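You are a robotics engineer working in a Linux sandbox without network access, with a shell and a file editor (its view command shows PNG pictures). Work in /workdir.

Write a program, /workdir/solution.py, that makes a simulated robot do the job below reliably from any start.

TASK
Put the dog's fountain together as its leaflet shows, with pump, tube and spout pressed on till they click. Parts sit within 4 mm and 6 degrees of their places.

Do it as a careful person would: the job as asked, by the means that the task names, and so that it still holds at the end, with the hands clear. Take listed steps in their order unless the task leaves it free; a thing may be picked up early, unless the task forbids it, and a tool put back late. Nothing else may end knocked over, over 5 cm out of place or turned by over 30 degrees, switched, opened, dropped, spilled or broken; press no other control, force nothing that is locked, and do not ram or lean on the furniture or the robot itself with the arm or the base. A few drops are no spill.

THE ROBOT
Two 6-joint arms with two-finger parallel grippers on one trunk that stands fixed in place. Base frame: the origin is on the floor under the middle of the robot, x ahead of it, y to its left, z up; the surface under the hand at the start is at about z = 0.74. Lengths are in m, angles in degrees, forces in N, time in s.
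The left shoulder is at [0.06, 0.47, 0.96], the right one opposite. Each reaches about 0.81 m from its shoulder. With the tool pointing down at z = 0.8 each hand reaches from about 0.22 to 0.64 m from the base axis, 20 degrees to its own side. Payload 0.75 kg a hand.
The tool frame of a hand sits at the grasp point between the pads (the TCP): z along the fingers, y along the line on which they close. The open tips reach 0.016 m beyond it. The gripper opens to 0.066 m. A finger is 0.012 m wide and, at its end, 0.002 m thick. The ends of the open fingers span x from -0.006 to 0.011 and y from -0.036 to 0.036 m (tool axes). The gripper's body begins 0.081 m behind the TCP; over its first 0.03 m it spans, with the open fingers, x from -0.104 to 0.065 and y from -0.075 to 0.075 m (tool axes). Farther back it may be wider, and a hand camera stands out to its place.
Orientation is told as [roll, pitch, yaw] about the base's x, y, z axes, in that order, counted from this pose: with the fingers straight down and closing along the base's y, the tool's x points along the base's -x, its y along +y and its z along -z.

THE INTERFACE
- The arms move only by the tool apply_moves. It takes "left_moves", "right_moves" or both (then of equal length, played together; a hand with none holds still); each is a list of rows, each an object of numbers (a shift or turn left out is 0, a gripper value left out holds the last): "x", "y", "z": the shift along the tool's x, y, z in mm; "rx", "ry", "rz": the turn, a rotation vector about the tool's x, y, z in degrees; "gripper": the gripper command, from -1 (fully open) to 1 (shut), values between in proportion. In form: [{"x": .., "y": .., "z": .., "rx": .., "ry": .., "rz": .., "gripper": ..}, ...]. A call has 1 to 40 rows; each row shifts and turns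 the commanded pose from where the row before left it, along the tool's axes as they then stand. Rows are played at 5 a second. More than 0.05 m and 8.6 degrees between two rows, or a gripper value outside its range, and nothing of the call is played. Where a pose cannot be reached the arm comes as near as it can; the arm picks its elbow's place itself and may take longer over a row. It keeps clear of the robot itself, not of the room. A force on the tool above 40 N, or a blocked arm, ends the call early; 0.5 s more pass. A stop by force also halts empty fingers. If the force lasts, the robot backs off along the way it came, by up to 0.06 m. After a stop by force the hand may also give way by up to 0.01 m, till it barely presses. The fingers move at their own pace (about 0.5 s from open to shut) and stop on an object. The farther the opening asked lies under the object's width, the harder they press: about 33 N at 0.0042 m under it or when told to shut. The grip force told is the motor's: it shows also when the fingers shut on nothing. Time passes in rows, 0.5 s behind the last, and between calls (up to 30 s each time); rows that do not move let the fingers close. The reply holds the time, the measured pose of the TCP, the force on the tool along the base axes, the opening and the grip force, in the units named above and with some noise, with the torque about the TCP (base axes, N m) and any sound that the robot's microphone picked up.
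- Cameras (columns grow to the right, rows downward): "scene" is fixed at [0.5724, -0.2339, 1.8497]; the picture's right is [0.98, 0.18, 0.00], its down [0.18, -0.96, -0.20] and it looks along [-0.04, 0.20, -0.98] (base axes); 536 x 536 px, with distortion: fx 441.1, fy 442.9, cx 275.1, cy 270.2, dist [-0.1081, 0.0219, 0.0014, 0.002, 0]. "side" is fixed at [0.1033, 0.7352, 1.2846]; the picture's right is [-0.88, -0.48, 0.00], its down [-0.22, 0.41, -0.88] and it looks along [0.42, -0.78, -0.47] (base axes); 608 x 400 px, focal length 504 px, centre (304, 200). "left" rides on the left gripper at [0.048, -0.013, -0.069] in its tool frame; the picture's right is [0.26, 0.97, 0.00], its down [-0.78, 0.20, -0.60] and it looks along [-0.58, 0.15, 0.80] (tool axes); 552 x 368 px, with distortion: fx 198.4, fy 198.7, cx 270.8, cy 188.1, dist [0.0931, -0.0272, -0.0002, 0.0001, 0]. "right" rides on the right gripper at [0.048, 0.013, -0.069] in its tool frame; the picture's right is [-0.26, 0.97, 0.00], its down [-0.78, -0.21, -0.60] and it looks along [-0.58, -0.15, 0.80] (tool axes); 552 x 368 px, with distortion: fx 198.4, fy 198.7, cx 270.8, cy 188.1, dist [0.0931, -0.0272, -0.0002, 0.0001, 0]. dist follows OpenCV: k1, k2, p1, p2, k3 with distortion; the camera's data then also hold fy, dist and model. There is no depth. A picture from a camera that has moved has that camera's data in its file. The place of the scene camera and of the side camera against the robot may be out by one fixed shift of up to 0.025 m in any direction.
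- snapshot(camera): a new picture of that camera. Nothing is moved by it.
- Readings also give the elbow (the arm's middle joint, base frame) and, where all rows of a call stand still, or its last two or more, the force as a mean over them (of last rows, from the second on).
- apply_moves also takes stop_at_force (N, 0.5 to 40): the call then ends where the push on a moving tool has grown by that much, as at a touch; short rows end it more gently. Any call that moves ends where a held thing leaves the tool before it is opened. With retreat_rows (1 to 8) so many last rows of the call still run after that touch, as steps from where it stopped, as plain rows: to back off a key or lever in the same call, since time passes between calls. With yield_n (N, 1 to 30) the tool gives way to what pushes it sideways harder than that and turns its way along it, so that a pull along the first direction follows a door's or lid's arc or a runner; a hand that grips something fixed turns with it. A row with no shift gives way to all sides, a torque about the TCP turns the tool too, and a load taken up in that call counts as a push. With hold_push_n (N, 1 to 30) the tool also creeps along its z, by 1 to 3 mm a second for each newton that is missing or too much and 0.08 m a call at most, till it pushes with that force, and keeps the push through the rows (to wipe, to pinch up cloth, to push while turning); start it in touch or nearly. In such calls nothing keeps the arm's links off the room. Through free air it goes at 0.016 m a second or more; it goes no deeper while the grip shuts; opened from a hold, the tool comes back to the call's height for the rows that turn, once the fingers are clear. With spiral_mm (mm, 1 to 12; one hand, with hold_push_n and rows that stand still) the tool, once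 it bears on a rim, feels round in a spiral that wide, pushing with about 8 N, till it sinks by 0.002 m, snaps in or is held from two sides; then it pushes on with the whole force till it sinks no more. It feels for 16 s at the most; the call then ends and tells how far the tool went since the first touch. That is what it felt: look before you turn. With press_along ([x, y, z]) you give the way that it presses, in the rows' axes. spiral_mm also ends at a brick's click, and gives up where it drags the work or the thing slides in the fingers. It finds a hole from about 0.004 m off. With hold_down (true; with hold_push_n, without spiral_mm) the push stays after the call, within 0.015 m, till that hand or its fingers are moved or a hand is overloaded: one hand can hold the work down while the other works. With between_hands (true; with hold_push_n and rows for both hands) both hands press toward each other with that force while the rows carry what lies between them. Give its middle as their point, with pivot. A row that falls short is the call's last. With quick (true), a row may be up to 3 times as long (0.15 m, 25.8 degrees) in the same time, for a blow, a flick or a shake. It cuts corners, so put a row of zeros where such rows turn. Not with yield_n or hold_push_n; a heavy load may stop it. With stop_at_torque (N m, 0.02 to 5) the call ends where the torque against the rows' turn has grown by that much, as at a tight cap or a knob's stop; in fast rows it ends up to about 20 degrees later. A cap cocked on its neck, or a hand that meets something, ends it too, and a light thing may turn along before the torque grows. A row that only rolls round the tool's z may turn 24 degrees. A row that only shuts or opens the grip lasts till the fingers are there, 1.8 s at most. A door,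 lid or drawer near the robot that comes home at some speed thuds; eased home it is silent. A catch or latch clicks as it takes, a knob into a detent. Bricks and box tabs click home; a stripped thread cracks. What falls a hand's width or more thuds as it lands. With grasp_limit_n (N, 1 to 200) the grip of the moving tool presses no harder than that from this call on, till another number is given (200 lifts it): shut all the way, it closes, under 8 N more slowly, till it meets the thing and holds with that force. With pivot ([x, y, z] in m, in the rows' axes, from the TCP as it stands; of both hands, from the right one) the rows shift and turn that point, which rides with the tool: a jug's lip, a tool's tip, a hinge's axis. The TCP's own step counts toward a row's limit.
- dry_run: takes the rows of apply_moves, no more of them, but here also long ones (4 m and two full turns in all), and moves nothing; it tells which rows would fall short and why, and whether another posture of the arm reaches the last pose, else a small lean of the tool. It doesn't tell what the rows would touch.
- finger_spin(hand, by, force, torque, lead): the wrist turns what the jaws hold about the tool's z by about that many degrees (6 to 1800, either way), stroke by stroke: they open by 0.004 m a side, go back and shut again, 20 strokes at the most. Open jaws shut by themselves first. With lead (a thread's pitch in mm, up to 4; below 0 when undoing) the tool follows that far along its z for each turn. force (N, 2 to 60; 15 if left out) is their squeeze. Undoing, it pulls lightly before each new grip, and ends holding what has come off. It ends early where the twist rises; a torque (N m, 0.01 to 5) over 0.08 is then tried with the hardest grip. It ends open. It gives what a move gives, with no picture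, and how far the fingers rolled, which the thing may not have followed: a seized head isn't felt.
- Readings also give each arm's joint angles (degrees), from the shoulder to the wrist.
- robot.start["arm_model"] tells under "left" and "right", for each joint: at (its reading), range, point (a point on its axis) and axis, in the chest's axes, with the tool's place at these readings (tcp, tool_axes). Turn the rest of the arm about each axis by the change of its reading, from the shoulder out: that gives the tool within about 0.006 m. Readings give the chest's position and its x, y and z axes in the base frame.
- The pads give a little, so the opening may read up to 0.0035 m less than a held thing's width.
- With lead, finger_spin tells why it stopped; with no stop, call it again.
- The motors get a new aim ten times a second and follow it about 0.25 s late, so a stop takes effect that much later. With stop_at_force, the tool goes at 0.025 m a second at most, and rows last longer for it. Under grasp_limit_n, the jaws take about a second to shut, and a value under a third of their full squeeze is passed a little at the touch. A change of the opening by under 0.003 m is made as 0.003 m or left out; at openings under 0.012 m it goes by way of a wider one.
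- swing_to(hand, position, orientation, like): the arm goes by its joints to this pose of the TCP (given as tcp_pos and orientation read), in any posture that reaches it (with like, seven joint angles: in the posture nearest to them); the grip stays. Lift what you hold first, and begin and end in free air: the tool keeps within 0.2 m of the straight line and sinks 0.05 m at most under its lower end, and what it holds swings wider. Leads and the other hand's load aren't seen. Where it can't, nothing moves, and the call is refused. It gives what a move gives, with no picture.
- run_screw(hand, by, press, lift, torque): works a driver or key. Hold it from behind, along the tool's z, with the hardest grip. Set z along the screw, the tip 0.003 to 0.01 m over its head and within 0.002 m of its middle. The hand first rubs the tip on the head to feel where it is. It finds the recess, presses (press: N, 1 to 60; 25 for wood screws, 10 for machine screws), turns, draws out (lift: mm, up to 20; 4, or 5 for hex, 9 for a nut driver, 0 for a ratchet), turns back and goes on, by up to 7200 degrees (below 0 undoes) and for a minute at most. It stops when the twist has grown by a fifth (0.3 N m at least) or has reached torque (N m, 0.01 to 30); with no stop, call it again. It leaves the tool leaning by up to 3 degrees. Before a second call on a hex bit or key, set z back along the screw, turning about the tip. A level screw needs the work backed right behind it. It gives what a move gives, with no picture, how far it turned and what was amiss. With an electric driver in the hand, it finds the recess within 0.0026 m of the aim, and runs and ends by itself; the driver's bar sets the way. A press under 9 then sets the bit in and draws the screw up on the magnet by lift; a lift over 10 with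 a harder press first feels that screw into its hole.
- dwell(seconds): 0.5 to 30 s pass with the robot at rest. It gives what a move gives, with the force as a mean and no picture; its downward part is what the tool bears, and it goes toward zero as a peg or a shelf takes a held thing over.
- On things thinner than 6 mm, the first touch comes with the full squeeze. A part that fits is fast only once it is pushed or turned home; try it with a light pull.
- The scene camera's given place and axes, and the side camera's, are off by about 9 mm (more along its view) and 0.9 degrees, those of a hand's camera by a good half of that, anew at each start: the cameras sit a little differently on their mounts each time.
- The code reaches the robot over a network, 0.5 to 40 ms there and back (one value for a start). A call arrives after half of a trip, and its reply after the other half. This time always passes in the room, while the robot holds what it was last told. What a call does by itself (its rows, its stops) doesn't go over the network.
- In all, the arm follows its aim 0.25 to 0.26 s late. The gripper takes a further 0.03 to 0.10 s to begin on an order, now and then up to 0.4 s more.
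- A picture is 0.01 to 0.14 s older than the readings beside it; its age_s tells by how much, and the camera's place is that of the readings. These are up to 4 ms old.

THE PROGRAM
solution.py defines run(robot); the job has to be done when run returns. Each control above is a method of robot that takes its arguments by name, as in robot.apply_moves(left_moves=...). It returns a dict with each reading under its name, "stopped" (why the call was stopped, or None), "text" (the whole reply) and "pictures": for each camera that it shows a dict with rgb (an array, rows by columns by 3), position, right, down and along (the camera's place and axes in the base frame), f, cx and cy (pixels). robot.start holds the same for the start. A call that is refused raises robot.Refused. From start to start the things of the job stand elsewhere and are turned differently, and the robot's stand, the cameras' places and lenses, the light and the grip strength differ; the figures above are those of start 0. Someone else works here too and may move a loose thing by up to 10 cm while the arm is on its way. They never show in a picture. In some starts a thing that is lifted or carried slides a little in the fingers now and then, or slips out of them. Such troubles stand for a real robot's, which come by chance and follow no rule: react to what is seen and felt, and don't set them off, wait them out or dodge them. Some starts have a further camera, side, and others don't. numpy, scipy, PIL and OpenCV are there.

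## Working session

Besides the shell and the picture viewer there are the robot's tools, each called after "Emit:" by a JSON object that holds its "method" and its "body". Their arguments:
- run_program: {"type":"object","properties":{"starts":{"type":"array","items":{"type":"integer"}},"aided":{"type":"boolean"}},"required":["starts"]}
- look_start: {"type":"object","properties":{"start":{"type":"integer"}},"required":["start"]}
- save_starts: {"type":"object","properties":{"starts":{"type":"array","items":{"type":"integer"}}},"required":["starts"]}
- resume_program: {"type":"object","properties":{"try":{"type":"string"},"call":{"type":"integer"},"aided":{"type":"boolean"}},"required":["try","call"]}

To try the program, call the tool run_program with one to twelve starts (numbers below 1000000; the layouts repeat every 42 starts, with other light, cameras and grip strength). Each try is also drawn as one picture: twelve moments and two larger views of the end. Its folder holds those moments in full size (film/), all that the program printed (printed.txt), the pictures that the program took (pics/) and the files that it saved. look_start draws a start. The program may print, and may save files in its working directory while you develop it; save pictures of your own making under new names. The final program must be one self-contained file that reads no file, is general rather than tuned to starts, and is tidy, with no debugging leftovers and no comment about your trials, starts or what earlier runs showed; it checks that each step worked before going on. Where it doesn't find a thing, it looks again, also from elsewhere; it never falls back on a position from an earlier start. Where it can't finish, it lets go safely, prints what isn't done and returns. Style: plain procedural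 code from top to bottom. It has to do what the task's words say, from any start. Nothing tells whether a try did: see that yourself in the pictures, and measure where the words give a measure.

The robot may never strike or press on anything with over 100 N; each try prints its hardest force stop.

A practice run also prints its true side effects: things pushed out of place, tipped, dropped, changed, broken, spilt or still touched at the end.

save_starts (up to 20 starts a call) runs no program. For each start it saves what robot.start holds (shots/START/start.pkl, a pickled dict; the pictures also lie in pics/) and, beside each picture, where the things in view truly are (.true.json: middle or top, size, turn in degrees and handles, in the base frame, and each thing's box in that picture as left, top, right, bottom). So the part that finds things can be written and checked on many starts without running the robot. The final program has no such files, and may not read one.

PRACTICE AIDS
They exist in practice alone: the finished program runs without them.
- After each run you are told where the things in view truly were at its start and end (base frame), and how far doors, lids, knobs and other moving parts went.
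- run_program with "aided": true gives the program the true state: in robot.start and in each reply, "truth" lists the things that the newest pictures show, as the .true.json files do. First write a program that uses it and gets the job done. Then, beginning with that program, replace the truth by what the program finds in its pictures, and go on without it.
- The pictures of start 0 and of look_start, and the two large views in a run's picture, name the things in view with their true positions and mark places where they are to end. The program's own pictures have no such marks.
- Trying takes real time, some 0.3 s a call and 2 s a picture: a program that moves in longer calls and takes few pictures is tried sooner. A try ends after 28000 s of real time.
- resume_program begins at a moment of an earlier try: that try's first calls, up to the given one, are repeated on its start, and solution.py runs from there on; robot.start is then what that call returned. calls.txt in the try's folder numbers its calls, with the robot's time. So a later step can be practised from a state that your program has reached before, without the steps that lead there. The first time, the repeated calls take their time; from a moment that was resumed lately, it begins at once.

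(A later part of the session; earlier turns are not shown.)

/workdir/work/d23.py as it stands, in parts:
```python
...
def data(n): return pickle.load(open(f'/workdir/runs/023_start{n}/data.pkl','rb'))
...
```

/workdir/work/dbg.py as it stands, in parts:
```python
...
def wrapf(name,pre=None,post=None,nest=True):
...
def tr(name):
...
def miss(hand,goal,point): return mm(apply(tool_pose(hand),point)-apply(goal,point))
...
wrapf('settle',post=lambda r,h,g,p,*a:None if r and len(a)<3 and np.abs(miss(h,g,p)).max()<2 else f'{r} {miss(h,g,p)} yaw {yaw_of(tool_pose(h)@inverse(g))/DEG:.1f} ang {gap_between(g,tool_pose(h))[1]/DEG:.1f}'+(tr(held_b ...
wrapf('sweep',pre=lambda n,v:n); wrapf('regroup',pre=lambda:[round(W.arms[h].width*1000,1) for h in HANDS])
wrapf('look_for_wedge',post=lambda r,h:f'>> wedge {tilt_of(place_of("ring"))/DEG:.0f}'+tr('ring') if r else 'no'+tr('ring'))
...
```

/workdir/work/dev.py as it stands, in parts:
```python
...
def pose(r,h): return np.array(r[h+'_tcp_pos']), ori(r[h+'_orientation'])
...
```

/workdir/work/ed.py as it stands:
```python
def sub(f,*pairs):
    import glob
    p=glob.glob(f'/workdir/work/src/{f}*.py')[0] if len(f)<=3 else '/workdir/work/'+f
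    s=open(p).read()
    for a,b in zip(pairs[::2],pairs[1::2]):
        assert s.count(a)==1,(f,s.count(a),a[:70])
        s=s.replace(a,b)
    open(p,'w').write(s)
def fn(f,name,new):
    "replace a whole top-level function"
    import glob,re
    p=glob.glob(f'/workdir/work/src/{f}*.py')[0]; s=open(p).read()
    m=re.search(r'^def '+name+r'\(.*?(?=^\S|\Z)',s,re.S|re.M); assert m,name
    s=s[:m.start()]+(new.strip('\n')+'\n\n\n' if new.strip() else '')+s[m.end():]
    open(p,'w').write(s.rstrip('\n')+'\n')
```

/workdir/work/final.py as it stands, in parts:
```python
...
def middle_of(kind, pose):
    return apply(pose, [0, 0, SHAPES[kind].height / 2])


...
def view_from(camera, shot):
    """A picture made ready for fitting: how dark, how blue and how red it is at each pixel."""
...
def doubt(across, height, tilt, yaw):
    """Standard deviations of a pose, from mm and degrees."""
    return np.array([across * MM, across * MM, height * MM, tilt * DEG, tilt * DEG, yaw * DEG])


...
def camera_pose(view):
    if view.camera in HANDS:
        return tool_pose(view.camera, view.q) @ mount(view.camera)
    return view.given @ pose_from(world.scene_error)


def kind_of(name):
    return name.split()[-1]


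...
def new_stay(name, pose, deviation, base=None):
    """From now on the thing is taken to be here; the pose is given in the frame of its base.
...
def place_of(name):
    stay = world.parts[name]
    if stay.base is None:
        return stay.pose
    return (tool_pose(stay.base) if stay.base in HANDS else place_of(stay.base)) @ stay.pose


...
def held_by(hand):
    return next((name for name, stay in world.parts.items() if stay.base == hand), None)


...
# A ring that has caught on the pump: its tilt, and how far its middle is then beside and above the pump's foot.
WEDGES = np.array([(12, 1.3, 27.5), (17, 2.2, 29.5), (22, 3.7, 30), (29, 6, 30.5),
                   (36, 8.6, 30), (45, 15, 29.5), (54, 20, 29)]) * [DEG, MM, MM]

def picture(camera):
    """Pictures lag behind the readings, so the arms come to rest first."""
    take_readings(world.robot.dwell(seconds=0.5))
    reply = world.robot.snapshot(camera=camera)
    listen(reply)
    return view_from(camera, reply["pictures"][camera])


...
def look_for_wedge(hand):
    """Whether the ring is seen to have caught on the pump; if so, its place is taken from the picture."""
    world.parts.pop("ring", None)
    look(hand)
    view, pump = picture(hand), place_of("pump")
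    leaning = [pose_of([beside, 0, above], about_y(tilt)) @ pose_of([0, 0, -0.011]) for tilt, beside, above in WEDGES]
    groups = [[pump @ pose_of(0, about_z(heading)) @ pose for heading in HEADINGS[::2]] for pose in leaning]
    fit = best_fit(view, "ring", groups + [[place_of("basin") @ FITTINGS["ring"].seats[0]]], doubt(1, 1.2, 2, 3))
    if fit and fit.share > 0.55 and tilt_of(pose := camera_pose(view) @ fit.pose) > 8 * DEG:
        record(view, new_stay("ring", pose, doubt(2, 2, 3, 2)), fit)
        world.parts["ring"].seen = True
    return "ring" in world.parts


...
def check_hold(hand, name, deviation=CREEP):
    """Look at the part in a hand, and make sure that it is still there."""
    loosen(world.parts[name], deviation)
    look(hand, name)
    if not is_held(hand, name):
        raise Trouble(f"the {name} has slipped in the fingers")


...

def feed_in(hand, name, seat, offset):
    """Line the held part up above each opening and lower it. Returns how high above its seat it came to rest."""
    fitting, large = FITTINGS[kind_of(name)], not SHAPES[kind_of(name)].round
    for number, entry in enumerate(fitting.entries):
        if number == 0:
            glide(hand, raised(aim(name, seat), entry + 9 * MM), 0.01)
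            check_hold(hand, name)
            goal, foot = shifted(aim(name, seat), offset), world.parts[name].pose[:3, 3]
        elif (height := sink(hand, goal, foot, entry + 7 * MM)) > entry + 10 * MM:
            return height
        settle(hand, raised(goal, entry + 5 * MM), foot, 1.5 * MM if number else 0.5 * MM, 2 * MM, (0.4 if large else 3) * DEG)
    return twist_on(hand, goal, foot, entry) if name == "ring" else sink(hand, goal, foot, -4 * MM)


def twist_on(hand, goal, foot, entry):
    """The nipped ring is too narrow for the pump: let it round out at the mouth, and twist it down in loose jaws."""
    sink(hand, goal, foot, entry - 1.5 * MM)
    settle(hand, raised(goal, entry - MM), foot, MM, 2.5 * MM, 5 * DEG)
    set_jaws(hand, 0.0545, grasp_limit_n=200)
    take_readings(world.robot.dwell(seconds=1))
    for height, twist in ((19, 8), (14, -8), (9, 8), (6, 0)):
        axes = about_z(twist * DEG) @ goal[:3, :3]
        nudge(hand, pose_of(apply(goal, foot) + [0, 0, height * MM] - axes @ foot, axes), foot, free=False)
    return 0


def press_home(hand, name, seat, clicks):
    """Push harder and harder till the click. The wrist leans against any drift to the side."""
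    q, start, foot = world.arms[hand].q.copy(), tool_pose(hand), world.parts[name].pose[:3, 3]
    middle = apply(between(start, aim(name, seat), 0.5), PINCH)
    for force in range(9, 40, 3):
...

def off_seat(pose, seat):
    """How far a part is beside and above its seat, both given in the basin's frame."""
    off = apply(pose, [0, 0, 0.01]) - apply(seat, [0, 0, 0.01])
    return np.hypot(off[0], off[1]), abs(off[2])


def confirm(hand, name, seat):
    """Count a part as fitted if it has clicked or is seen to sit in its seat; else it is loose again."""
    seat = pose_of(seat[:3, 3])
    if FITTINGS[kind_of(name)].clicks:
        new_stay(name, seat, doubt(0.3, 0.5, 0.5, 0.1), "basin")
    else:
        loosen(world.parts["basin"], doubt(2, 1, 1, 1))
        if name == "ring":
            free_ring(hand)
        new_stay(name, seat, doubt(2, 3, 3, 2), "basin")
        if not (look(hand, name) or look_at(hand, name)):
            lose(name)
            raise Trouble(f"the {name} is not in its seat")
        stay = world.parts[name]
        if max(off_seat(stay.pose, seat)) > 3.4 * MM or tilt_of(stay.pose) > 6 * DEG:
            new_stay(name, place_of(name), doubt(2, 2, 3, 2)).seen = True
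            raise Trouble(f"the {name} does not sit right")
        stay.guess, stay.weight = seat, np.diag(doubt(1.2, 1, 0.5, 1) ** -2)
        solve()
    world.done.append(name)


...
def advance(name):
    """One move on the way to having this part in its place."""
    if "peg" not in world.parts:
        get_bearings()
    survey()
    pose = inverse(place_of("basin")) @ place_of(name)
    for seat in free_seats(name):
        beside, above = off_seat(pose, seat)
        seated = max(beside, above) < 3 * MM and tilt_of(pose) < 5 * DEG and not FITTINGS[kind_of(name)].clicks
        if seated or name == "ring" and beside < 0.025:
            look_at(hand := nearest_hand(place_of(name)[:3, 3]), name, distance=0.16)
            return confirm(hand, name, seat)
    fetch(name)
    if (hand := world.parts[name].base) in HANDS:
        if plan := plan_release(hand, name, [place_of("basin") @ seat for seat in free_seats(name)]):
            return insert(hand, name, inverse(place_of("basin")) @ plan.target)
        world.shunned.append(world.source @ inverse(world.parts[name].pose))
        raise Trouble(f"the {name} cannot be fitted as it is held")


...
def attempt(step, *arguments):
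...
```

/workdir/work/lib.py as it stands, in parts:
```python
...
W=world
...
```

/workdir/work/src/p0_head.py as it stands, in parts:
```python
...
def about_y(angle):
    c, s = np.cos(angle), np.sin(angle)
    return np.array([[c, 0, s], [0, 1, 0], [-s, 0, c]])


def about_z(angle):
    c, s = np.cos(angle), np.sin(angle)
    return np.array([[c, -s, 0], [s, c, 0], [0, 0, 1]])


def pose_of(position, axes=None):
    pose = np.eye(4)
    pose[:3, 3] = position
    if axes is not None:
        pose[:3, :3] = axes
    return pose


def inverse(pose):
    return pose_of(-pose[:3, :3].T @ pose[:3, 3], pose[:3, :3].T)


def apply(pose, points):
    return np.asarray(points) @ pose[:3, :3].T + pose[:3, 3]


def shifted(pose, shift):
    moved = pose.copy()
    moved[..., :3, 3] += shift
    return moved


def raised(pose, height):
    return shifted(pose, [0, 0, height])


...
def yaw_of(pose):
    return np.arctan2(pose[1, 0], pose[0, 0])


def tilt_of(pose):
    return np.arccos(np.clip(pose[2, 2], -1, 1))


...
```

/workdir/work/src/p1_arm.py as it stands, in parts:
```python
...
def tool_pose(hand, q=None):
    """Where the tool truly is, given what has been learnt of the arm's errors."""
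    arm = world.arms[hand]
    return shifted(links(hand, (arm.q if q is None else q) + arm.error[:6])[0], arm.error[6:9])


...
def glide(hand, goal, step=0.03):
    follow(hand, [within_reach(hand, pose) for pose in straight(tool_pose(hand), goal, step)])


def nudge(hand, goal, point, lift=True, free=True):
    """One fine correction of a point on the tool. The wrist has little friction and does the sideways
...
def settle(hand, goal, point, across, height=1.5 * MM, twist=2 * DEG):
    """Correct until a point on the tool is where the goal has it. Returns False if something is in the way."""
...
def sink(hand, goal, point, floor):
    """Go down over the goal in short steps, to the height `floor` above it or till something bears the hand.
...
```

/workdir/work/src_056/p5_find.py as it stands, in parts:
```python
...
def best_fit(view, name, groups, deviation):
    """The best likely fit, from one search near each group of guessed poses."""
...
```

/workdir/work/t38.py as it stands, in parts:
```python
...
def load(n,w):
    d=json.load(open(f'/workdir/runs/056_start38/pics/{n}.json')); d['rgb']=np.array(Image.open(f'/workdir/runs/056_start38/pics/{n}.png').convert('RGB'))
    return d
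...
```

View /workdir/work/a.png

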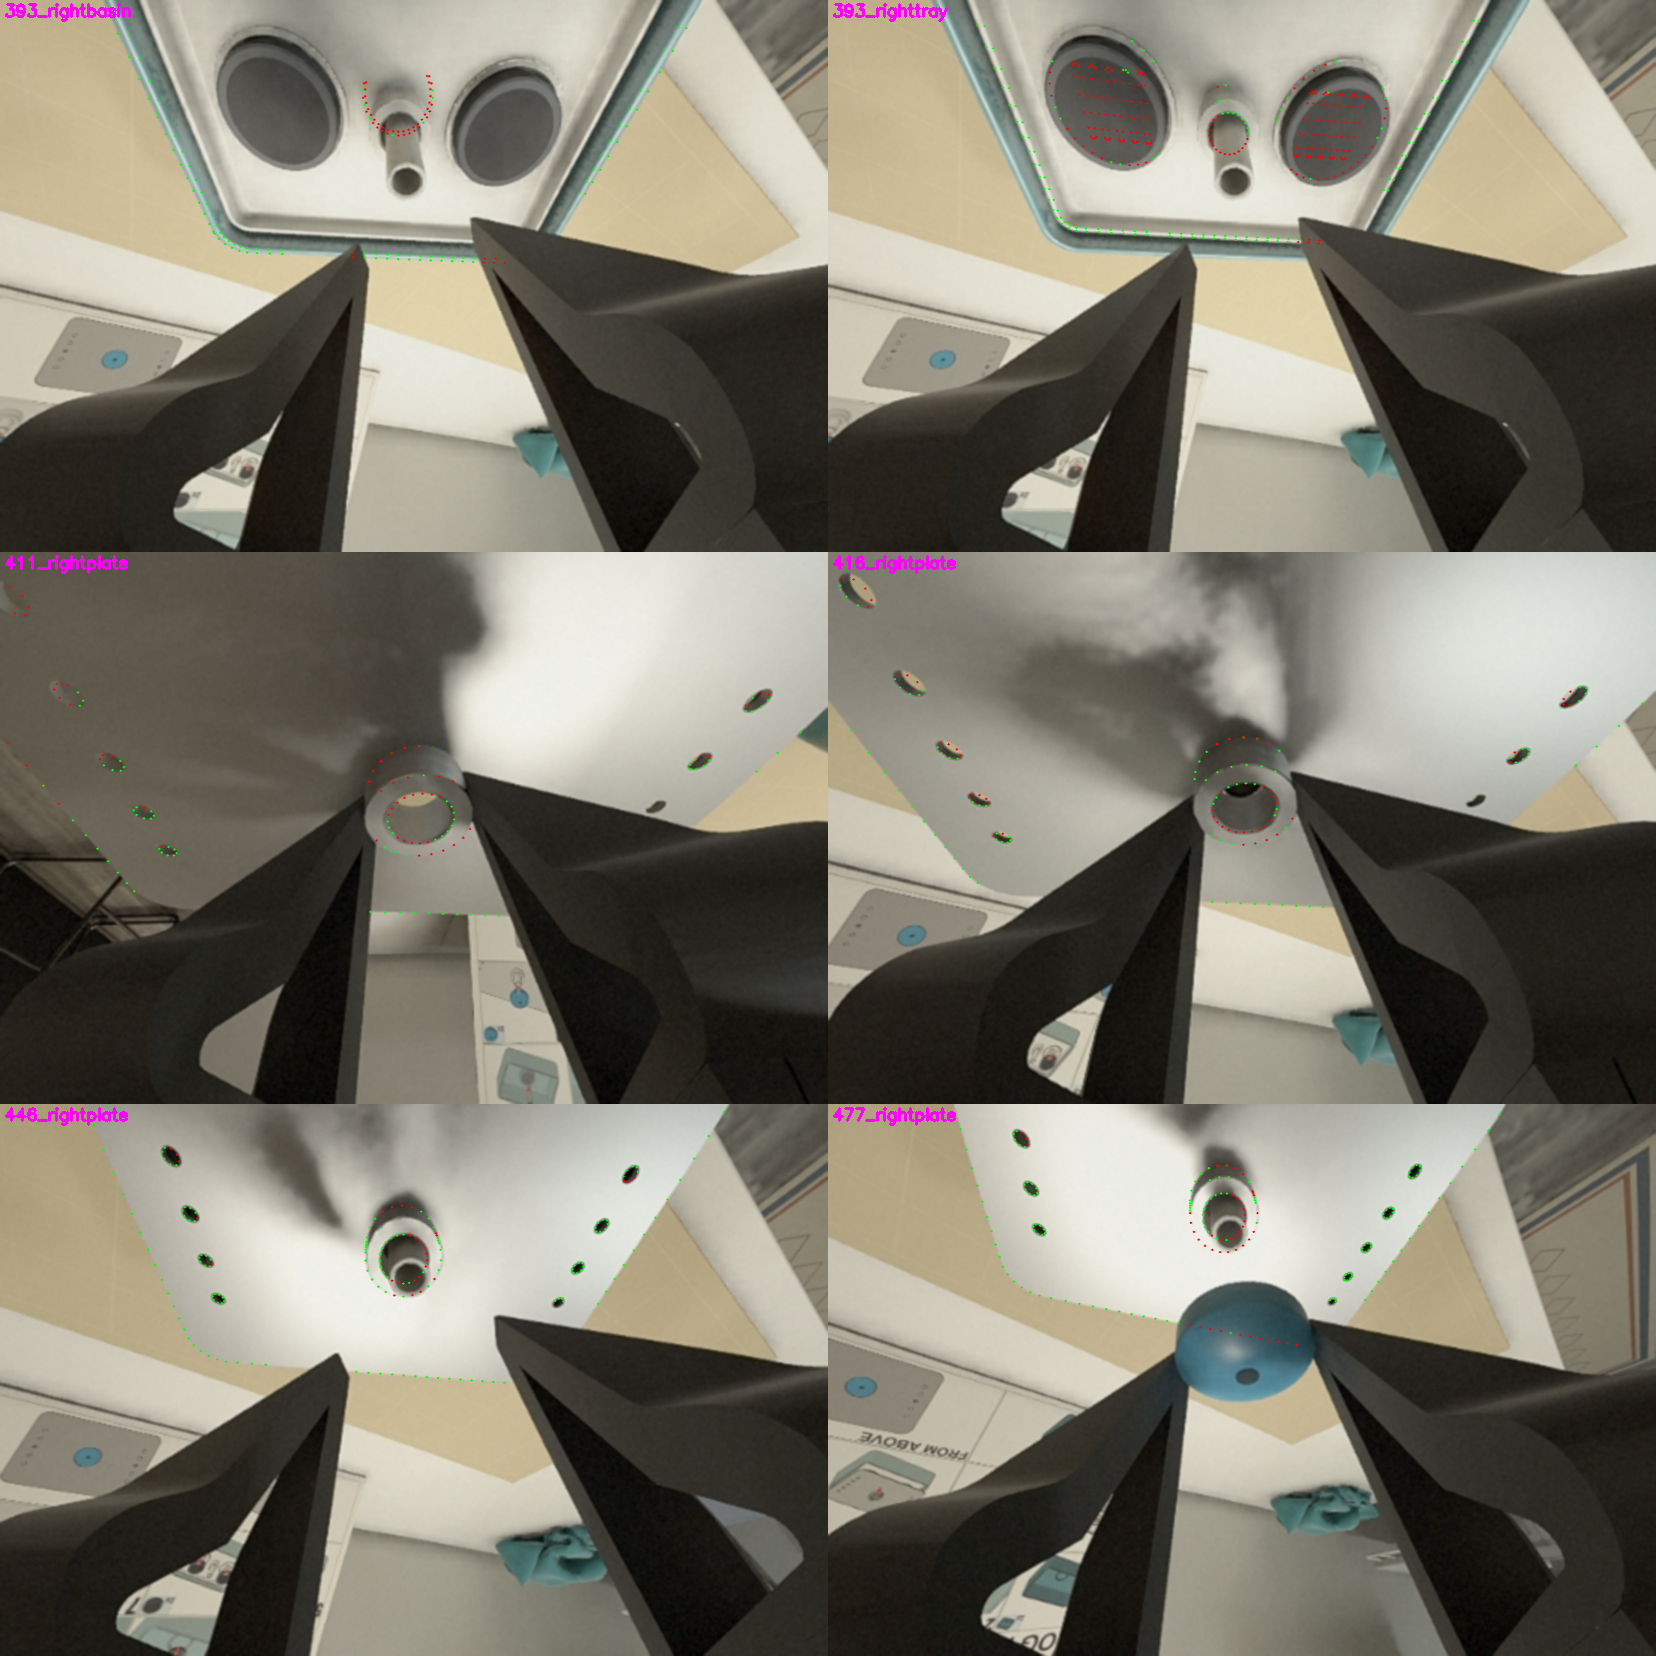

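```bash
cd /workdir/work; export OMP_NUM_THREADS=1 OPENBLAS_NUM_THREADS=1; sed -n 1,84p src/p5_find.py; cat > tw2.py <<'E'
from lib import *
import lib
G=lib.__dict__
G['camera_pose']=lambda v:v.eye
WED=np.array([(5,.7,20),(8,1.1,24),(12, 1.3, 27.5), (17, 2.2, 29.5), (22, 3.7, 30), (29, 6, 30.5),(36, 8.6, 30), (45, 15, 29.5), (54, 20, 29)]) * [DEG, MM, MM]
runs=sorted(glob.glob('/workdir/runs/05*/data.pkl')+glob.glob('/workdir/runs/04[79]*/data.pkl'))[int(sys.argv[1])::2]
for r in runs:
    D=pickle.load(open(r,'rb')); n=0
    for i in range(1,len(D)):
        d,p=D[i],D[i-1]
        if d['cam'] in HANDS and 'mount' not in d and p.get('tag')=='' and p['cam']==d['cam'] and 'ring' not in p['places'] and d['n']-p['n']==2 and n<4:
            n+=1
            W.arms={h:SimpleNamespace(q=p['q'][h],width=p['w'][h],mount=p['mount'],error=np.zeros(15)) for h in HANDS}
            W.parts={k:SimpleNamespace(name=k,kind=kind_of(k),pose=P,base=None) for k,P in p['places'].items()}; W.done=['pump']; W.refuted=[]; W.losses=[]
            v=view_from(d['cam'],d['pic']); v.eye=p['eye']; pump=place_of('pump')
            t=[t for t in d['truth'] if 'ring' in t['name']]
            if not t: continue
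            t=t[0]; L=f"{r[14:-9]:13s} #{i} true z{t['centre'][2]*1000-772:.0f} t{t['tilt']:.0f} "
            for wed in (WED[2:],WED):
                leaning = [pose_of([beside, 0, above], about_y(tilt)) @ pose_of([0, 0, -0.011]) for tilt, beside, above in wed]
                groups = [[pump @ pose_of(0, about_z(heading)) @ pose for heading in HEADINGS[::2]] for pose in leaning]
                fit = best_fit(v, "ring", groups + [[place_of("basin") @ FITTINGS["ring"].seats[0]]], doubt(1, 1.2, 2, 3))
                if fit:
                    P=inverse(place_of('basin'))@v.eye@fit.pose; L+=f' | {fit.share:.2f} z{middle_of("ring",P)[2]*1000-22:.1f} t{tilt_of(P)/DEG:.1f} dir{np.arctan2(P[1,2],P[0,2])/DEG:.0f}'
                else: L+=' | none'
            print(L,flush=True)
E
(python3 tw2.py 0 > o1.txt 2>&1 & python3 tw2.py 1 > o2.txt 2>&1; wait); sort o1.txt o2.txt
```

```text
# ---------------------------------------------------------------- finding things

PARTS = ("basin", "tray", "plate", "ring", "cap", "first filter", "second filter", "pump", "tube")
GROUND = np.stack(np.meshgrid(np.arange(0.17, 0.72, 0.002), np.arange(-0.76, 0.66, 0.002), indexing="ij"), axis=-1)
# What stands out from above: its tone, its radius and its height.
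SPOTS = {"basin": [(BLUE, 0.03, 0.07)], "tray": [(DARK, 0.009, 0.02)], "plate": [(DARK, 0.009, 0.02)],
         "filter": [(DARK, 0.026, 0.012)], "pump": [(DARK, 0.02, 0.02)], "ring": [(BLUE, 0.03, 0.015)],
         "cap": [(BLUE, 0.02, 0.018)], "tube": [(DARK, 0.005, 0.075), (BLUE, 0.01, 0.05)]}
# The least and the most brightness and blueness of each part, against the white in the picture.
COLOURS = {"basin": (0.15, 1.1, -0.03, 0.6), "tray": (0.4, 2, -0.2, 0.2), "plate": (0.3, 2, -0.2, 0.2),
           "filter": (0.05, 0.42, -0.15, 0.2), "pump": (0.1, 0.6, -0.15, 0.2), "ring": (0.15, 0.8, 0.2, 0.9),
           "cap": (0.3, 1.1, 0.25, 0.9), "tube": (0.38, 2, -0.22, 0.15), "lying tube": (0.38, 2, -0.1, 0.15),
           "board": (0, 9, -1, 1)}
# The tilts, in degrees, at which a round part may come to lie on a floor, or against something.
FALLEN = {"tube": (90,), "pump": (90, 145), "cap": (53, 90, 180), "ring": (90,), "filter": (90,)}
PROPPED = {"tube": (55,), "pump": (), "cap": (), "ring": (20, 50), "filter": (15, 50)}
FLOORS = {"board": 0, "basin": 0.006, "tray": 0.0044, "plate": 0.01}


def lost_at(name):
    """The places where a part was lost, the latest first."""
    return [place for lost, place in world.losses if lost == name]


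def top_view(view, height):
    """The tones as seen from straight above at this height, and where the picture has any."""
    points = apply(inverse(camera_pose(view)), np.dstack([GROUND, np.zeros(GROUND.shape[:2]) + height]))
    pixels = project(view, points)
    shown = ~view.covered[pixel_indices(view, pixels)] & (np.linalg.norm(points[..., :2], axis=-1) < 1.5 * points[..., 2])
    shown &= np.linalg.norm(points, axis=-1) < (0.38 if view.camera in HANDS else np.inf)
    return cv2.remap(view.tones, pixels.astype(np.float32), None, cv2.INTER_LINEAR, borderMode=cv2.BORDER_REPLICATE), shown


def floor_under(name, points):
    """The height on which this part would come to lie at each of the points."""
    if name in world.done or name == "basin":
        return np.full(points.shape[:-1], place_of(name)[2, 3] if name in world.done else BOARD_TOP)
    floor = np.full(points.shape[:-1], BOARD_TOP - 0.01 * SHAPES[kind_of(name)].round)
    for other, height in FLOORS.items():
        if other != name and other in world.parts and world.parts[other].base not in HANDS:
            if other == "basin" and name in FLOORS:
                height = FITTINGS[name].seats[0][2, 3]
            inside = beyond_footprint(other, place_of(other), points) < 0
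            floor[inside] = np.maximum(floor[inside], place_of(other)[2, 3] + height)
    return floor


def right_colour(view, kind, pose):
    where = pixel_indices(view, project(view, apply(pose, SHAPES[kind].flesh)))
    if view.covered[where].all():
        return True
    red, green, blue = np.median(view.rgb[where][~view.covered[where]], axis=0) / view.white
    darkest, brightest, least, most = COLOURS["lying tube" if kind == "tube" and is_askew(camera_pose(view) @ pose) else kind]
    return darkest < (red + green + blue) / 3 < brightest and least < (blue - red) / (blue + red + 1e-6) < most


def is_convincing(view, kind, fit):
    """Whether a fit is good enough for a first sight from near by. The shaded side of a lying tube matches poorly."""
    pose = camera_pose(view) @ fit.pose
    if not (is_askew(pose) and SHAPES[kind].round):
        return fit.share > 0.55 and right_colour(view, kind, fit.pose)
    least = 0.5 if kind == "tube" and abs(pose[2, 2]) < 0.12 else 0.62
    return fit.share > least and fit.extent > 75 and right_colour(view, kind, fit.pose)


def merit(fit):
    return fit.share * fit.matched ** 0.2 if fit else 0


def is_refuted(kind, pose):
    alike = np.cos((25 if SHAPES[kind].round else 2.5) * DEG)
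    return any(kind == other and np.linalg.norm(middle_of(kind, pose) - middle_of(kind, wrong)) < 0.015
               and abs(pose[:3, 2] @ wrong[:3, 2]) > alike and pose[2, 2] * wrong[2, 2] > -0.5 for other, wrong in world.refuted)


def could_rest(name, pose):
    """Whether a part could stay at this pose: it stands, lies on a floor or leans against something."""
    if not is_askew(pose) or resting(kind_of(name), pose)[0] is not pose:
        return True
    points = apply(pose, np.linspace(*np.split(SHAPES[kind_of(name)].hull, 2), 7))
    return any(distance_to(stay.kind, apply(inverse(place_of(other)), points)).min() < 8 * MM
               for other, stay in world.parts.items() if other not in (name, "board"))


054_start130  #35 true z0 t0  | 0.73 z-0.9 t2.5 dir107 | 0.73 z-0.9 t2.5 dir107
054_start61   #34 true z0 t0  | 0.70 z-2.2 t2.6 dir123 | 0.70 z-2.2 t2.6 dir123
054_start84   #51 true z0 t0  | 0.72 z-1.6 t3.5 dir126 | 0.72 z-1.6 t3.5 dir126
054_start88   #34 true z0 t0  | 0.75 z-1.4 t2.9 dir127 | 0.75 z-1.4 t2.9 dir127
055_start101  #28 true z0 t0  | 0.80 z-0.3 t3.2 dir115 | 0.80 z-0.3 t3.2 dir115
055_start105  #29 true z0 t0  | 0.75 z-0.6 t3.3 dir93 | 0.75 z-0.6 t3.3 dir93
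055_start110  #27 true z0 t0  | 0.75 z-1.3 t1.6 dir30 | 0.75 z-1.3 t1.6 dir30
055_start135  #29 true z0 t0  | 0.72 z-2.2 t2.7 dir159 | 0.72 z-2.2 t2.7 dir159
055_start172  #33 true z14 t35  | 0.77 z12.4 t32.5 dir-35 | 0.77 z12.4 t32.5 dir-35
055_start172  #35 true z11 t13  | 0.77 z10.2 t17.8 dir95 | 0.77 z10.2 t17.8 dir95
055_start172  #37 true z0 t0  | 0.72 z-2.1 t2.8 dir175 | 0.72 z-2.1 t2.8 dir175
055_start85   #33 true z0 t0  | 0.71 z-1.5 t3.4 dir151 | 0.71 z-1.5 t3.4 dir151
055_start87   #31 true z14 t27  | 0.77 z13.9 t25.6 dir133 | 0.77 z13.9 t25.6 dir133
055_start87   #33 true z0 t0  | 0.84 z-0.7 t1.0 dir-89 | 0.84 z-0.7 t1.0 dir-89
055_start89   #28 true z0 t0  | 0.77 z-1.6 t3.2 dir-137 | 0.77 z-1.6 t3.2 dir-137
055_start91   #25 true z0 t0  | 0.82 z-0.7 t1.4 dir83 | 0.82 z-0.4 t3.6 dir7
055_start93   #28 true z0 t0  | 0.79 z-1.2 t2.5 dir164 | 0.79 z-1.2 t2.5 dir164
055_start95   #28 true z0 t0  | 0.73 z-0.7 t1.9 dir4 | 0.73 z-0.7 t1.9 dir4
055_start98   #25 true z0 t0  | 0.69 z-1.2 t2.8 dir132 | 0.69 z-1.2 t2.8 dir132
057_start38   #25 true z9 t9  | 0.81 z6.9 t7.3 dir134 | 0.83 z7.0 t8.2 dir138
057_start38   #30 true z9 t9  | 0.82 z7.2 t6.1 dir132 | 0.83 z7.5 t6.2 dir135
057_start38   #35 true z9 t9  | 0.81 z7.4 t6.6 dir142 | 0.82 z7.9 t7.3 dir152
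057_start38   #40 true z9 t9  | 0.80 z7.4 t6.5 dir139 | 0.81 z7.7 t7.1 dir140
057_start80   #25 true z14 t36  | 0.70 z12.8 t32.3 dir131 | 0.70 z12.8 t32.3 dir131
057_start80   #27 true z12 t13  | 0.80 z11.0 t14.3 dir-113 | 0.80 z11.0 t14.3 dir-113
057_start80   #29 true z0 t0  | 0.73 z-0.9 t2.6 dir122 | 0.73 z-0.9 t2.6 dir122
```

```bash
cd /workdir/work; cat > e.py <<'E'
from ed import *
sub('p8','''WEDGES = np.array([(12, 1.3, 27.5), (17, 2.2, 29.5), (22, 3.7, 30), (29, 6, 30.5),
''','''WEDGES = np.array([(8, 1.1, 24), (12, 1.3, 27.5), (17, 2.2, 29.5), (22, 3.7, 30), (29, 6, 30.5),
''',
'''    view, pump = picture(hand), place_of("pump")
''','''    view, pump, seat = picture(hand), place_of("pump"), place_of("basin") @ FITTINGS["ring"].seats[0]
''',
'''    fit = best_fit(view, "ring", groups + [[place_of("basin") @ FITTINGS["ring"].seats[0]]], doubt(1, 1.2, 2, 3))
    if fit and fit.share > 0.55 and tilt_of(pose := camera_pose(view) @ fit.pose) > 8 * DEG:
''','''    fit = best_fit(view, "ring", groups + [[seat]], doubt(1, 1.2, 2, 3))
    if fit and fit.share > 0.55 and (pose := camera_pose(view) @ fit.pose)[2, 3] > seat[2, 3] + 2.2 * MM:
''')
fn('p9','feed_in','''
def feed_in(hand, name, seat, offset):
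    """Line the held part up above each opening and lower it. Returns how high above its seat it came to rest."""
    fitting, large = FITTINGS[kind_of(name)], not SHAPES[kind_of(name)].round
    for number, entry in enumerate(fitting.entries):
        if number == 0:
            glide(hand, raised(aim(name, seat), entry + 9 * MM), 0.01)
            check_hold(hand, name)
            goal, foot = shifted(aim(name, seat), offset), world.parts[name].pose[:3, 3]
        elif (height := sink(hand, goal, foot, entry + 7 * MM)) > entry + 10 * MM:
            return height
        settle(hand, raised(goal, entry + 5 * MM), foot, 1.5 * MM if number else 0.5 * MM, 2 * MM, (0.4 if large else 3) * DEG)
    if name == "ring":
        return twist_on(hand, goal, foot, entry)
    height = sink(hand, goal, foot, -4 * MM)
    return rock_in(hand, goal, foot, height) if large and height > 1.5 * MM else height


def twist_to(hand, goal, foot, height, twist):
    """Bring the held part's foot to this height above its goal, turned by so many degrees."""
    axes = about_z(twist * DEG) @ goal[:3, :3]
    nudge(hand, pose_of(apply(goal, foot) + [0, 0, height] - axes @ foot, axes), foot, free=False)


def rock_in(hand, goal, foot, height):
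    """A large part that rests high has a corner on the basin's rim: turn it to and fro, and lower it again."""
    for twist in (1.5, 3, 0, -1.5, -3, 0):
        twist_to(hand, goal, foot, height - 4 * MM, twist)
    return sink(hand, goal, foot, -4 * MM)
''')
sub('p9','''        axes = about_z(twist * DEG) @ goal[:3, :3]
        nudge(hand, pose_of(apply(goal, foot) + [0, 0, height * MM] - axes @ foot, axes), foot, free=False)
    return 0
''','''        twist_to(hand, goal, foot, height * MM, twist)
    return 0
''',
'''def off_seat(pose, seat):
    """How far a part is beside and above its seat, both given in the basin's frame."""
    off = apply(pose, [0, 0, 0.01]) - apply(seat, [0, 0, 0.01])
    return np.hypot(off[0], off[1]), abs(off[2])
''','''def off_seat(name, pose, seat):
    """How far a part is off its seat, both given in the basin's frame, as a share of what is allowed.
    A large part that is even a little aslant has caught on an edge."""
    off = apply(pose, [0, 0, 0.01]) - apply(seat, [0, 0, 0.01])
    slant = (6 if SHAPES[kind_of(name)].round else 1.4) * DEG
    return max(np.hypot(off[0], off[1]) / (3.4 * MM), abs(off[2]) / (3.4 * MM), tilt_of(pose) / slant)
''',
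'''        if max(off_seat(stay.pose, seat)) > 3.4 * MM or tilt_of(stay.pose) > 6 * DEG:
''','''        if off_seat(name, stay.pose, seat) > 1:
''',
'''        beside, above = off_seat(pose, seat)
        seated = max(beside, above) < 3 * MM and tilt_of(pose) < 5 * DEG and not FITTINGS[kind_of(name)].clicks
        if seated or name == "ring" and beside < 0.025:
''','''        seated = off_seat(name, pose, seat) < 0.85 and not FITTINGS[kind_of(name)].clicks
        if seated or name == "ring" and np.hypot(*middle_of(name, pose)[:2]) < 0.025:
''')
sub('dbg.py',"wrapf('sweep',","wrapf('rock_in',pre=lambda h,g,f,z:f'{z*1000:.1f}'+tr(held_by(h))); wrapf('twist_to',post=lambda r,h,g,f,z,t:None if held_by(h)=='ring' else f'{t} {miss(h,g,f)} yaw {yaw_of(tool_pose(h)@inverse(g))/DEG:.1f}'+tr(held_by(h)))\nwrapf('sweep',")
E
python3 e.py; grep -n "off_seat" src/*.py; echo 057_start38/ck_140.pkl > resume.txt
cat > hook.py <<'E'
_a=G['advance']
def a2(n):
    if n=='tube': raise StopAsyncIteration
    return _a(n)
G['advance']=a2
E
sed -n 138,143p ../runs/057_start38/calls.txt
```

```text
src/p9_act.py:218:def off_seat(name, pose, seat):
src/p9_act.py:240:        if off_seat(name, stay.pose, seat) > 1:
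src/p9_act.py:307:        seated = off_seat(name, pose, seat) < 0.85 and not FITTINGS[kind_of(name)].clicks
138 193.5 s apply_moves
139 194.4 s apply_moves
140 195.2 s apply_moves
141 199.3 s apply_moves
142 200.4 s dwell
143 200.4 s snapshot
```

Emit:
{"method": "resume_program", "body": {"try": "057_start38", "call": 140, "aided": true}}

```text
start 38: the program ran to its end; ended at 228 s after 28 calls; force stops 0; side effects: none; picture: runs/058_start38/film.png
truly, at the start (base frame, m): fountain basin middle [0.481, -0.061, 0.787], turned 86.0 degrees; foam ring middle [0.333, -0.022, 0.761], turned -53.0 degrees; filter tray middle [0.603, 0.193, 0.762], turned 133.0 degrees; carbon filter middle [0.357, 0.387, 0.757], turned -113.0 degrees; carbon filter middle [0.356, 0.226, 0.757], turned 39.0 degrees; drinking plate middle [0.466, -0.331, 0.762], turned -91.0 degrees; water pump middle [0.384, 0.109, 0.77], turned 82.0 degrees; riser tube middle [0.361, -0.09, 0.788], turned -91.0 degrees; spout cap middle [0.347, -0.162, 0.763], turned -114.0 degrees; beige work board middle [0.463, -0.007, 0.749], turned -91.0 degrees
truly, at the end (base frame, m): fountain basin middle [0.481, -0.061, 0.787], turned 86.0 degrees; foam ring middle [0.481, -0.061, 0.772], turned -88.0 degrees; filter tray middle [0.603, 0.193, 0.762], turned 133.0 degrees; carbon filter middle [0.357, 0.387, 0.757], turned -113.0 degrees; carbon filter middle [0.356, 0.226, 0.757], turned 39.0 degrees; drinking plate middle [0.466, -0.331, 0.762], turned -91.0 degrees; water pump middle [0.481, -0.061, 0.776], turned 129.0 degrees; riser tube middle [0.361, -0.09, 0.788], turned -91.0 degrees; spout cap middle [0.347, -0.162, 0.763], turned -114.0 degrees; beige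 work board middle [0.463, -0.007, 0.749], turned -91.0 degrees; folded blue shorts middle [0.462, 0.745, 0.764], turned -89.0 degrees; dog fountain leaflet middle [0.84, -0.009, 0.873], turned -91.0 degrees; folded grey shorts middle [0.454, 0.742, 0.748], turned -91.0 degrees
```

```bash
cd /workdir/work; tail -12 ../runs/058_start38/log.txt | cut -c1-200; echo 057_start80/ck_429.pkl > resume.txt
cat > hook.py <<'E'
ERRS=[(1.5,0,1.5,False),(2,0,0,True),(-2.5,0,1,True),(1.2,0,-1.5,True),(-3,0,0,True),(3.5,1,0,True),(-1.8,1.5,0,False),(2.5,0,0,False),(0,0,0,True)]
S.err=None; S.force_fetch=False
_aim=G['aim']
def aim2(n,s):
    if n=='plate' and S.err: s=s@pose_of([S.err[1]*MM,S.err[2]*MM,0],about_z(S.err[0]*DEG))
    return _aim(n,s)
G['aim']=aim2
_ri=G['rock_in']
G['rock_in']=lambda h,g,f,z: _ri(h,g,f,z) if not S.err or S.err[3] else 0
_os=G['off_seat']
def os2(n,p,s):
    if S.force_fetch: S.force_fetch=False; return 9
    return _os(n,p,s)
G['off_seat']=os2
_lg=G['let_go']
def lg(h,n):
    S.err=None; return _lg(h,n)
G['let_go']=lg
def b2():
    for e in ERRS:
        out('@@ trial',e); S.err=e
        if 'plate' in W.done:
            P=place_of('plate'); W.done.remove('plate'); new_stay('plate',P,doubt(2,2,3,2)).seen=True; S.force_fetch=True
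        for k in range(4):
            if 'plate' not in W.done and not attempt(G['advance'],'plate'): attempt(G['regroup'])
        out('@@ result','plate' in W.done,tr('plate'),[ (t['centre'],t['yaw']) for t in S.truth if 'basin' in t['name']])
G['build']=b2
E
```

```text
 140 advance ring t=0 cpu=0
 146   look #1 r ok  ba ring:0.83/66/2[-0.7 -0.6  1.9] tr pu T[-1.1  0.9] z13 t9
 148     look #2 r ok  ba tr
 150   look_for_wedge >> wedge 7 T[-1.1  0.9] z13 t9
 154   settle True [-0.3  0.9  1.7] yaw 0.3 ang 0.4
 164     look #4 r ok  ba tr tu
 166   look_for_wedge no T[0. 0.] z11 t0
 168   look #6 r ok  ba tr ring:0.84/55/1[ 0.1 -0.2 -0.5] tu | off[-0.4 -0.5 10.9] t1.8 T[0. 0.] z11 t0
 168 >> practice ends early
 168 end t=228 real=34 cpu=4
```

Emit:
{"method": "resume_program", "body": {"try": "057_start80", "call": 429, "aided": true}}

```text
start 80: the program ran to its end; ended at 1095 s after 490 calls; force stops 0; side effects: none; picture: runs/059_start80/film.png
truly, at the start (base frame, m): fountain basin middle [0.481, -0.061, 0.787], turned 86.0 degrees; foam ring middle [0.333, -0.022, 0.761], turned -53.0 degrees; filter tray middle [0.603, 0.193, 0.762], turned 133.0 degrees; carbon filter middle [0.357, 0.387, 0.757], turned -113.0 degrees; carbon filter middle [0.356, 0.226, 0.757], turned 39.0 degrees; drinking plate middle [0.466, -0.331, 0.762], turned -91.0 degrees; water pump middle [0.384, 0.109, 0.77], turned 82.0 degrees; riser tube middle [0.361, -0.09, 0.788], turned -91.0 degrees; spout cap middle [0.347, -0.162, 0.763], turned -114.0 degrees; beige work board middle [0.463, -0.007, 0.749], turned -91.0 degrees
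truly, at the end (base frame, m): fountain basin middle [0.407, 0.023, 0.787], turned 109.0 degrees; foam ring middle [0.408, 0.023, 0.772], turned -30.0 degrees; filter tray middle [0.408, 0.022, 0.808], turned 109.0 degrees; carbon filter middle [0.39, 0.074, 0.807], turned 170.0 degrees; carbon filter middle [0.426, -0.032, 0.807], turned 37.0 degrees; drinking plate middle [0.408, 0.022, 0.83], turned -72.0 degrees; water pump middle [0.407, 0.023, 0.776], turned 152.0 degrees; riser tube middle [0.407, 0.023, 0.824], turned -62.0 degrees; spout cap middle [0.347, -0.162, 0.763], turned -114.0 degrees; beige work board middle [0.463, -0.007, 0.749], turned -91.0 degrees; dog fountain leaflet middle [0.84, -0.009, 0.873], turned -91.0 degrees
Trouble: the left arm stopped in row 3 (left hand): the held thing left the tool; the commanded pose is now the measured one.
Trouble: the plate does not sit right.
```

```bash
cd /workdir/work; grep -vE "settle|look #.*in\[|pick_up w|advance|regroup" ../runs/059_start80/log.txt | cut -c1-170
```

```text
 429 @@ trial (1.5, 0, 1.5, False)
 436   look #1 r ok  tray:0.82/108/0[ 0.1 -0.3 -0.1] ba se fi tu | off[-0.8 -0.2 45.3] t0.1 T[-2.2 -0.2] z46 t0 y0
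 436   pick_up right plate lean 10 at [ 466.3 -331.4  750.1]
 441     look #2 r ok  plat:0.73/121/0[-0.1  0.2 -0. ] T[ 465. -331.  762.] t0
 445     look #3 r ok  plat:0.72/105/1[-0.1  0.5 -0. ] T[ 465. -331.  762.] t0
 454   insert right plate d=0.600
 485     sink [1.5 0.7 0.1] F[ -7.7 -11.    0.9]
 490     look #6 r ok  plat:0.80/134/0[-0. -0.  0.] tu | off[-0.2  0.1 68.2] t0.3 T[-0.9  0.4] z68 t0 y1
 490 @@ result True  T[-0.9  0.4] z68 t0 y1 [([0.404, 0.022, 0.787], 111.0)]
 490 @@ trial (2, 0, 0, True)
 493   find tray scene NONE
 493   pick_up left plate lean 5 at [404.4  20.3 818.1]
 498     look #8 l ok  plat:0.75/106/0[0. 0. 0.] tu ca T[-0.9  0.4] z68 t0 y1
 501     look #9 l ok  plat:0.77/101/0[-0.1 -0.  -0.1] tu T[-0.9  0.4] z68 t0 y1
 507   insert left plate d=0.566
 529     sink [0.7 0.  0.3] F[ 2.5 -3.4 10. ]
 534     look #12 l ok  plat:0.81/109/0[-0.  0.  0.] ca tu | off[ 0.1 -0.3 68.4] t0.5 T[0. 0.] z68 t0 y1
 534 @@ result True  T[0. 0.] z68 t0 y1 [([0.404, 0.021, 0.787], 111.0)]
 534 @@ trial (-2.5, 0, 1, True)
 537   find tray scene NONE
 537   pick_up left plate lean 5 at [405.5  21.3 818.2]
 542     look #14 l ok  plat:0.72/99/0[-0. -0.  0.] tu ca T[0. 0.] z68 t0 y1
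 545     look #15 l ok  plat:0.76/101/0[0.  0.1 0. ] tu ca T[0. 0.] z68 t0 y1
 551     !! stopped in row 3 (left hand): the held thing left the tool; the comman w 0.0 0.0492 t=661.5  T[-0.4 -0.9] z68 t0 y0
 551 >> Trouble: the left arm stopped in row 3 (left hand): the held thing left the tool; the commanded pose is now the measured one.
 558   find tray scene NONE
 558   find plate scene 0.89 [404.   19.1 823.1] t1 T[-0.4 -0.9] z68 t0 y0
 561   look #17 l ok  plat:0.89/167/3[ 0.1 -0.1 -0.2] ca tu T[-0.4 -0.9] z68 t0 y0
 564   look #18 l ok  plat:0.83/117/0[-0.  -0.2 -0.2] tu ca T[-0.4 -0.9] z68 t0 y0
 566   look #19 l ok  plat:0.83/116/0[ 0. -0. -0.] tu ca | off[-0.1 -0.4 68.2] t0.6 T[-0.4 -0.9] z68 t0 y0
 566 @@ result True  T[-0.4 -0.9] z68 t0 y0 [([0.404, 0.021, 0.787], 111.0)]
 566 @@ trial (1.2, 0, -1.5, True)
 569   find tray scene NONE
 569   pick_up left plate lean 5 at [405.9  21.1 818.1]
 574     look #21 l ok  plat:0.73/102/0[ 0. -0. -0.] tu ca T[-0.4 -0.9] z68 t0 y0
 577     look #22 l ok  plat:0.78/101/0[-0.  -0.   0.2] tu T[-0.4 -0.9] z68 t0 y0
 589   insert left plate d=0.567
 608     sink [-0.7 -1.5  0.2] F[ 1.6 -0.2  7.1]
 613     look #25 l ok  plat:0.80/107/0[0. 0. 0.] ca tu | off[-0.1 -0.5 68.5] t0.8 T[-0.4 -0.9] z68 t0 y1
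 613 @@ result True  T[-0.4 -0.9] z68 t0 y1 [([0.404, 0.021, 0.787], 111.0)]
 613 @@ trial (-3, 0, 0, True)
 616   find tray scene NONE
 616   pick_up left plate lean 5 at [406.3  21.1 818.3]
 621     look #27 l ok  plat:0.73/102/0[-0. -0. -0.] tu ca T[-0.4 -0.9] z68 t0 y1
 625     look #28 l ok  plat:0.76/101/0[ 0.   0.2 -0. ] tu ca T[-0.4 -0.9] z68 t0 y1
 632   insert left plate d=0.567
 643     sink [ 0.8 -1.5 34.3] F[-10.1  11.9   6.2]
 663     sink [ 1.2 -1.6 37.5] F[-8.4 10.7  4.3]
 679     sink [ 0.5 -1.4  7.2] F[-10.   12.7   5.6]
 679     rock_in 7.2 T[ 0.9 -0.4] z75 t0 y-3
 680       twist_to 1.5 [ 0.6 -0.8  5. ] yaw 1.6 T[ 0.9 -0.4] z72 t0 y-1
 681       twist_to 3 [ 1.2 -1.7  4.9] yaw 2.8 T[0. 0.] z72 t0 y0
 682       twist_to 0 [ 0.3 -0.6  3.6] yaw 1.6 T[ 0.9 -0.4] z70 t1 y-1
 683       twist_to -1.5 [ 0.4 -0.5  3.7] yaw 1.0 T[ 0.9 -0.4] z70 t1 y-1
 684       twist_to -3 [3.6 0.8 3.4] yaw -1.3 T[ 0.9 -0.3] z70 t0 y-1
 685       twist_to 0 [ 2.2 -0.1  3.3] yaw 0.2 T[0.3 0.9] z70 t1 y0
 687       sink [2.5 0.6 1.4] F[-7.   9.5  2.8]
 692     look #33 l ok  plat:0.82/113/3[-0.   0.   0.1] ca tu | off[ 0.7 -0.6 68.3] t0.6 T[1.3 0.6] z68 t0 y-1
 692 @@ result True  T[1.3 0.6] z68 t0 y-1 [([0.407, 0.023, 0.787], 109.0)]
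 692 @@ trial (3.5, 1, 0, True)
 695   find tray scene NONE
 695   pick_up left plate lean 5 at [407.5  23.6 818.2]
 700     look #35 l ok  plat:0.77/108/0[-0. -0.  0.] tu ca T[1.3 0.6] z68 t0 y-1
 704     look #36 l ok  plat:0.79/105/0[-0.  -0.1 -0. ] tu T[1.3 0.6] z68 t0 y-1
 716   insert left plate d=0.566
 733     sink [ 1.5 -1.8  7.1] F[-9.  11.7  7.6]
 733     rock_in 7.1 T[0. 0.] z75 t0 y4
 734       twist_to 1.5 [ 1.4 -1.7  7.2] yaw 1.0 T[0. 0.] z75 t0 y5
 735       twist_to 3 [ 1.6 -1.9  7.1] yaw 2.3 T[0. 0.] z75 t0 y6
 736       twist_to 0 [ 1.8 -1.8  7.1] yaw 0.4 T[-0.3 -0.9] z75 t0 y4
 737       twist_to -1.5 [ 1.6 -2.   7.1] yaw -1.1 T[-0.9  0.3] z75 t0 y3
 738       twist_to -3 [ 0.  -0.6  1.1] yaw -3.3 T[1.3 0.6] z69 t0 y0
 739       twist_to 0 [ 0.3 -0.2  1.1] yaw -1.2 T[ 0.9 -0.3] z69 t0 y1
 740       sink [ 0.6 -0.2  0.3] F[-8.9 13.5  3.7]
 745     look #39 l ok  plat:0.81/110/0[-0.  0.  0.] ca tu | off[ 0.4 -0.5 68.3] t0.7 T[ 0.9 -0.3] z68 t0 y1
 745 @@ result True  T[ 0.9 -0.3] z68 t0 y1 [([0.407, 0.023, 0.787], 109.0)]
 745 @@ trial (-1.8, 1.5, 0, False)
 748   find tray scene NONE
 748   pick_up left plate lean 5 at [408.3  23.6 818.1]
 753     look #41 l ok  plat:0.78/109/0[-0. -0.  0.] tu ca T[ 0.9 -0.3] z68 t0 y1
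 757     look #42 l ok  plat:0.77/101/0[ 0.  -0.1 -0. ] tu T[ 0.9 -0.3] z68 t0 y1
 767   insert left plate d=0.567
 786     sink [ 0.2 -1.7  0.4] F[-7.4 10.4  4.1]
 791     look #45 l ok  plat:0.80/113/1[-0.   0.   0.1] ca tu | off[ 0.4 -0.3 68.4] t0.7 T[ 0.9 -0.3] z68 t0 y-1
 791 @@ result True  T[ 0.9 -0.3] z68 t0 y-1 [([0.407, 0.023, 0.787], 109.0)]
 791 @@ trial (2.5, 0, 0, False)
 794   find tray scene NONE
 794   pick_up left plate lean 5 at [408.5  23.4 818.2]
 799     look #47 l ok  plat:0.79/111/0[-0.  0.  0.] tu ca T[ 0.9 -0.3] z68 t0 y-1
 803     look #48 l ok  plat:0.76/101/0[ 0.1  0.  -0. ] tu T[ 0.9 -0.3] z68 t0 y-1
 809   insert left plate d=0.567
 824     sink [ 1.1 -0.6  4.2] F[-11.1  13.3   7.9]
 829     look #51 l ok  plat:0.83/110/3[-0.1  0.1  0.4] ca tu | off[-0.7 -1.1 72.1] t1.7 T[-0.3 -0.9] z68 t2 y1
 829 >> Trouble: the plate does not sit right.
 834   find tray scene NONE
 834   pick_up left plate lean -0 at [410.5  22.2 822.2]
 839     look #53 l ok  plat:0.78/107/0[-0.   0.   0.1] tu ca T[-0.3 -0.9] z68 t2 y1
 842     look #54 l ok  plat:0.74/97/0[-0.  -0.   0.1] tu T[-0.3 -0.9] z68 t2 y1
 850   insert left plate d=0.567
 865     sink [ 0.2 -1.1 -0.3] F[-10.1  12.4   2.7]
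 870     look #57 l ok  plat:0.80/113/0[ 0. -0.  0.] ca tu | off[-0.5  0.  68.4] t0.6 T[-1.3 -0.6] z68 t0 y-1
 870 @@ result True  T[-1.3 -0.6] z68 t0 y-1 [([0.407, 0.023, 0.787], 109.0)]
 870 @@ trial (0, 0, 0, True)
 873   find tray scene NONE
 873   pick_up left plate lean 5 at [409.2  21.8 818.2]
 878     look #59 l ok  plat:0.75/105/0[-0.  0.  0.] tu ca T[-1.3 -0.6] z68 t0 y-1
 882     look #60 l ok  plat:0.77/101/0[ 0.2 -0.  -0. ] tu T[-1.3 -0.6] z68 t0 y-1
 889   insert left plate d=0.568
 914     sink [ 0.3 -0.4  0.2] F[-9.7 12.8  3.3]
 919     look #63 l ok  plat:0.77/105/0[ 0. -0. -0.] ca tu | off[-0.2 -0.6 68.3] t0.7 T[-1.3 -0.6] z68 t0 y-1
 919 @@ result True  T[-1.3 -0.6] z68 t0 y-1 [([0.407, 0.023, 0.787], 109.0)]
 919 end t=1094 real=797 cpu=87
```

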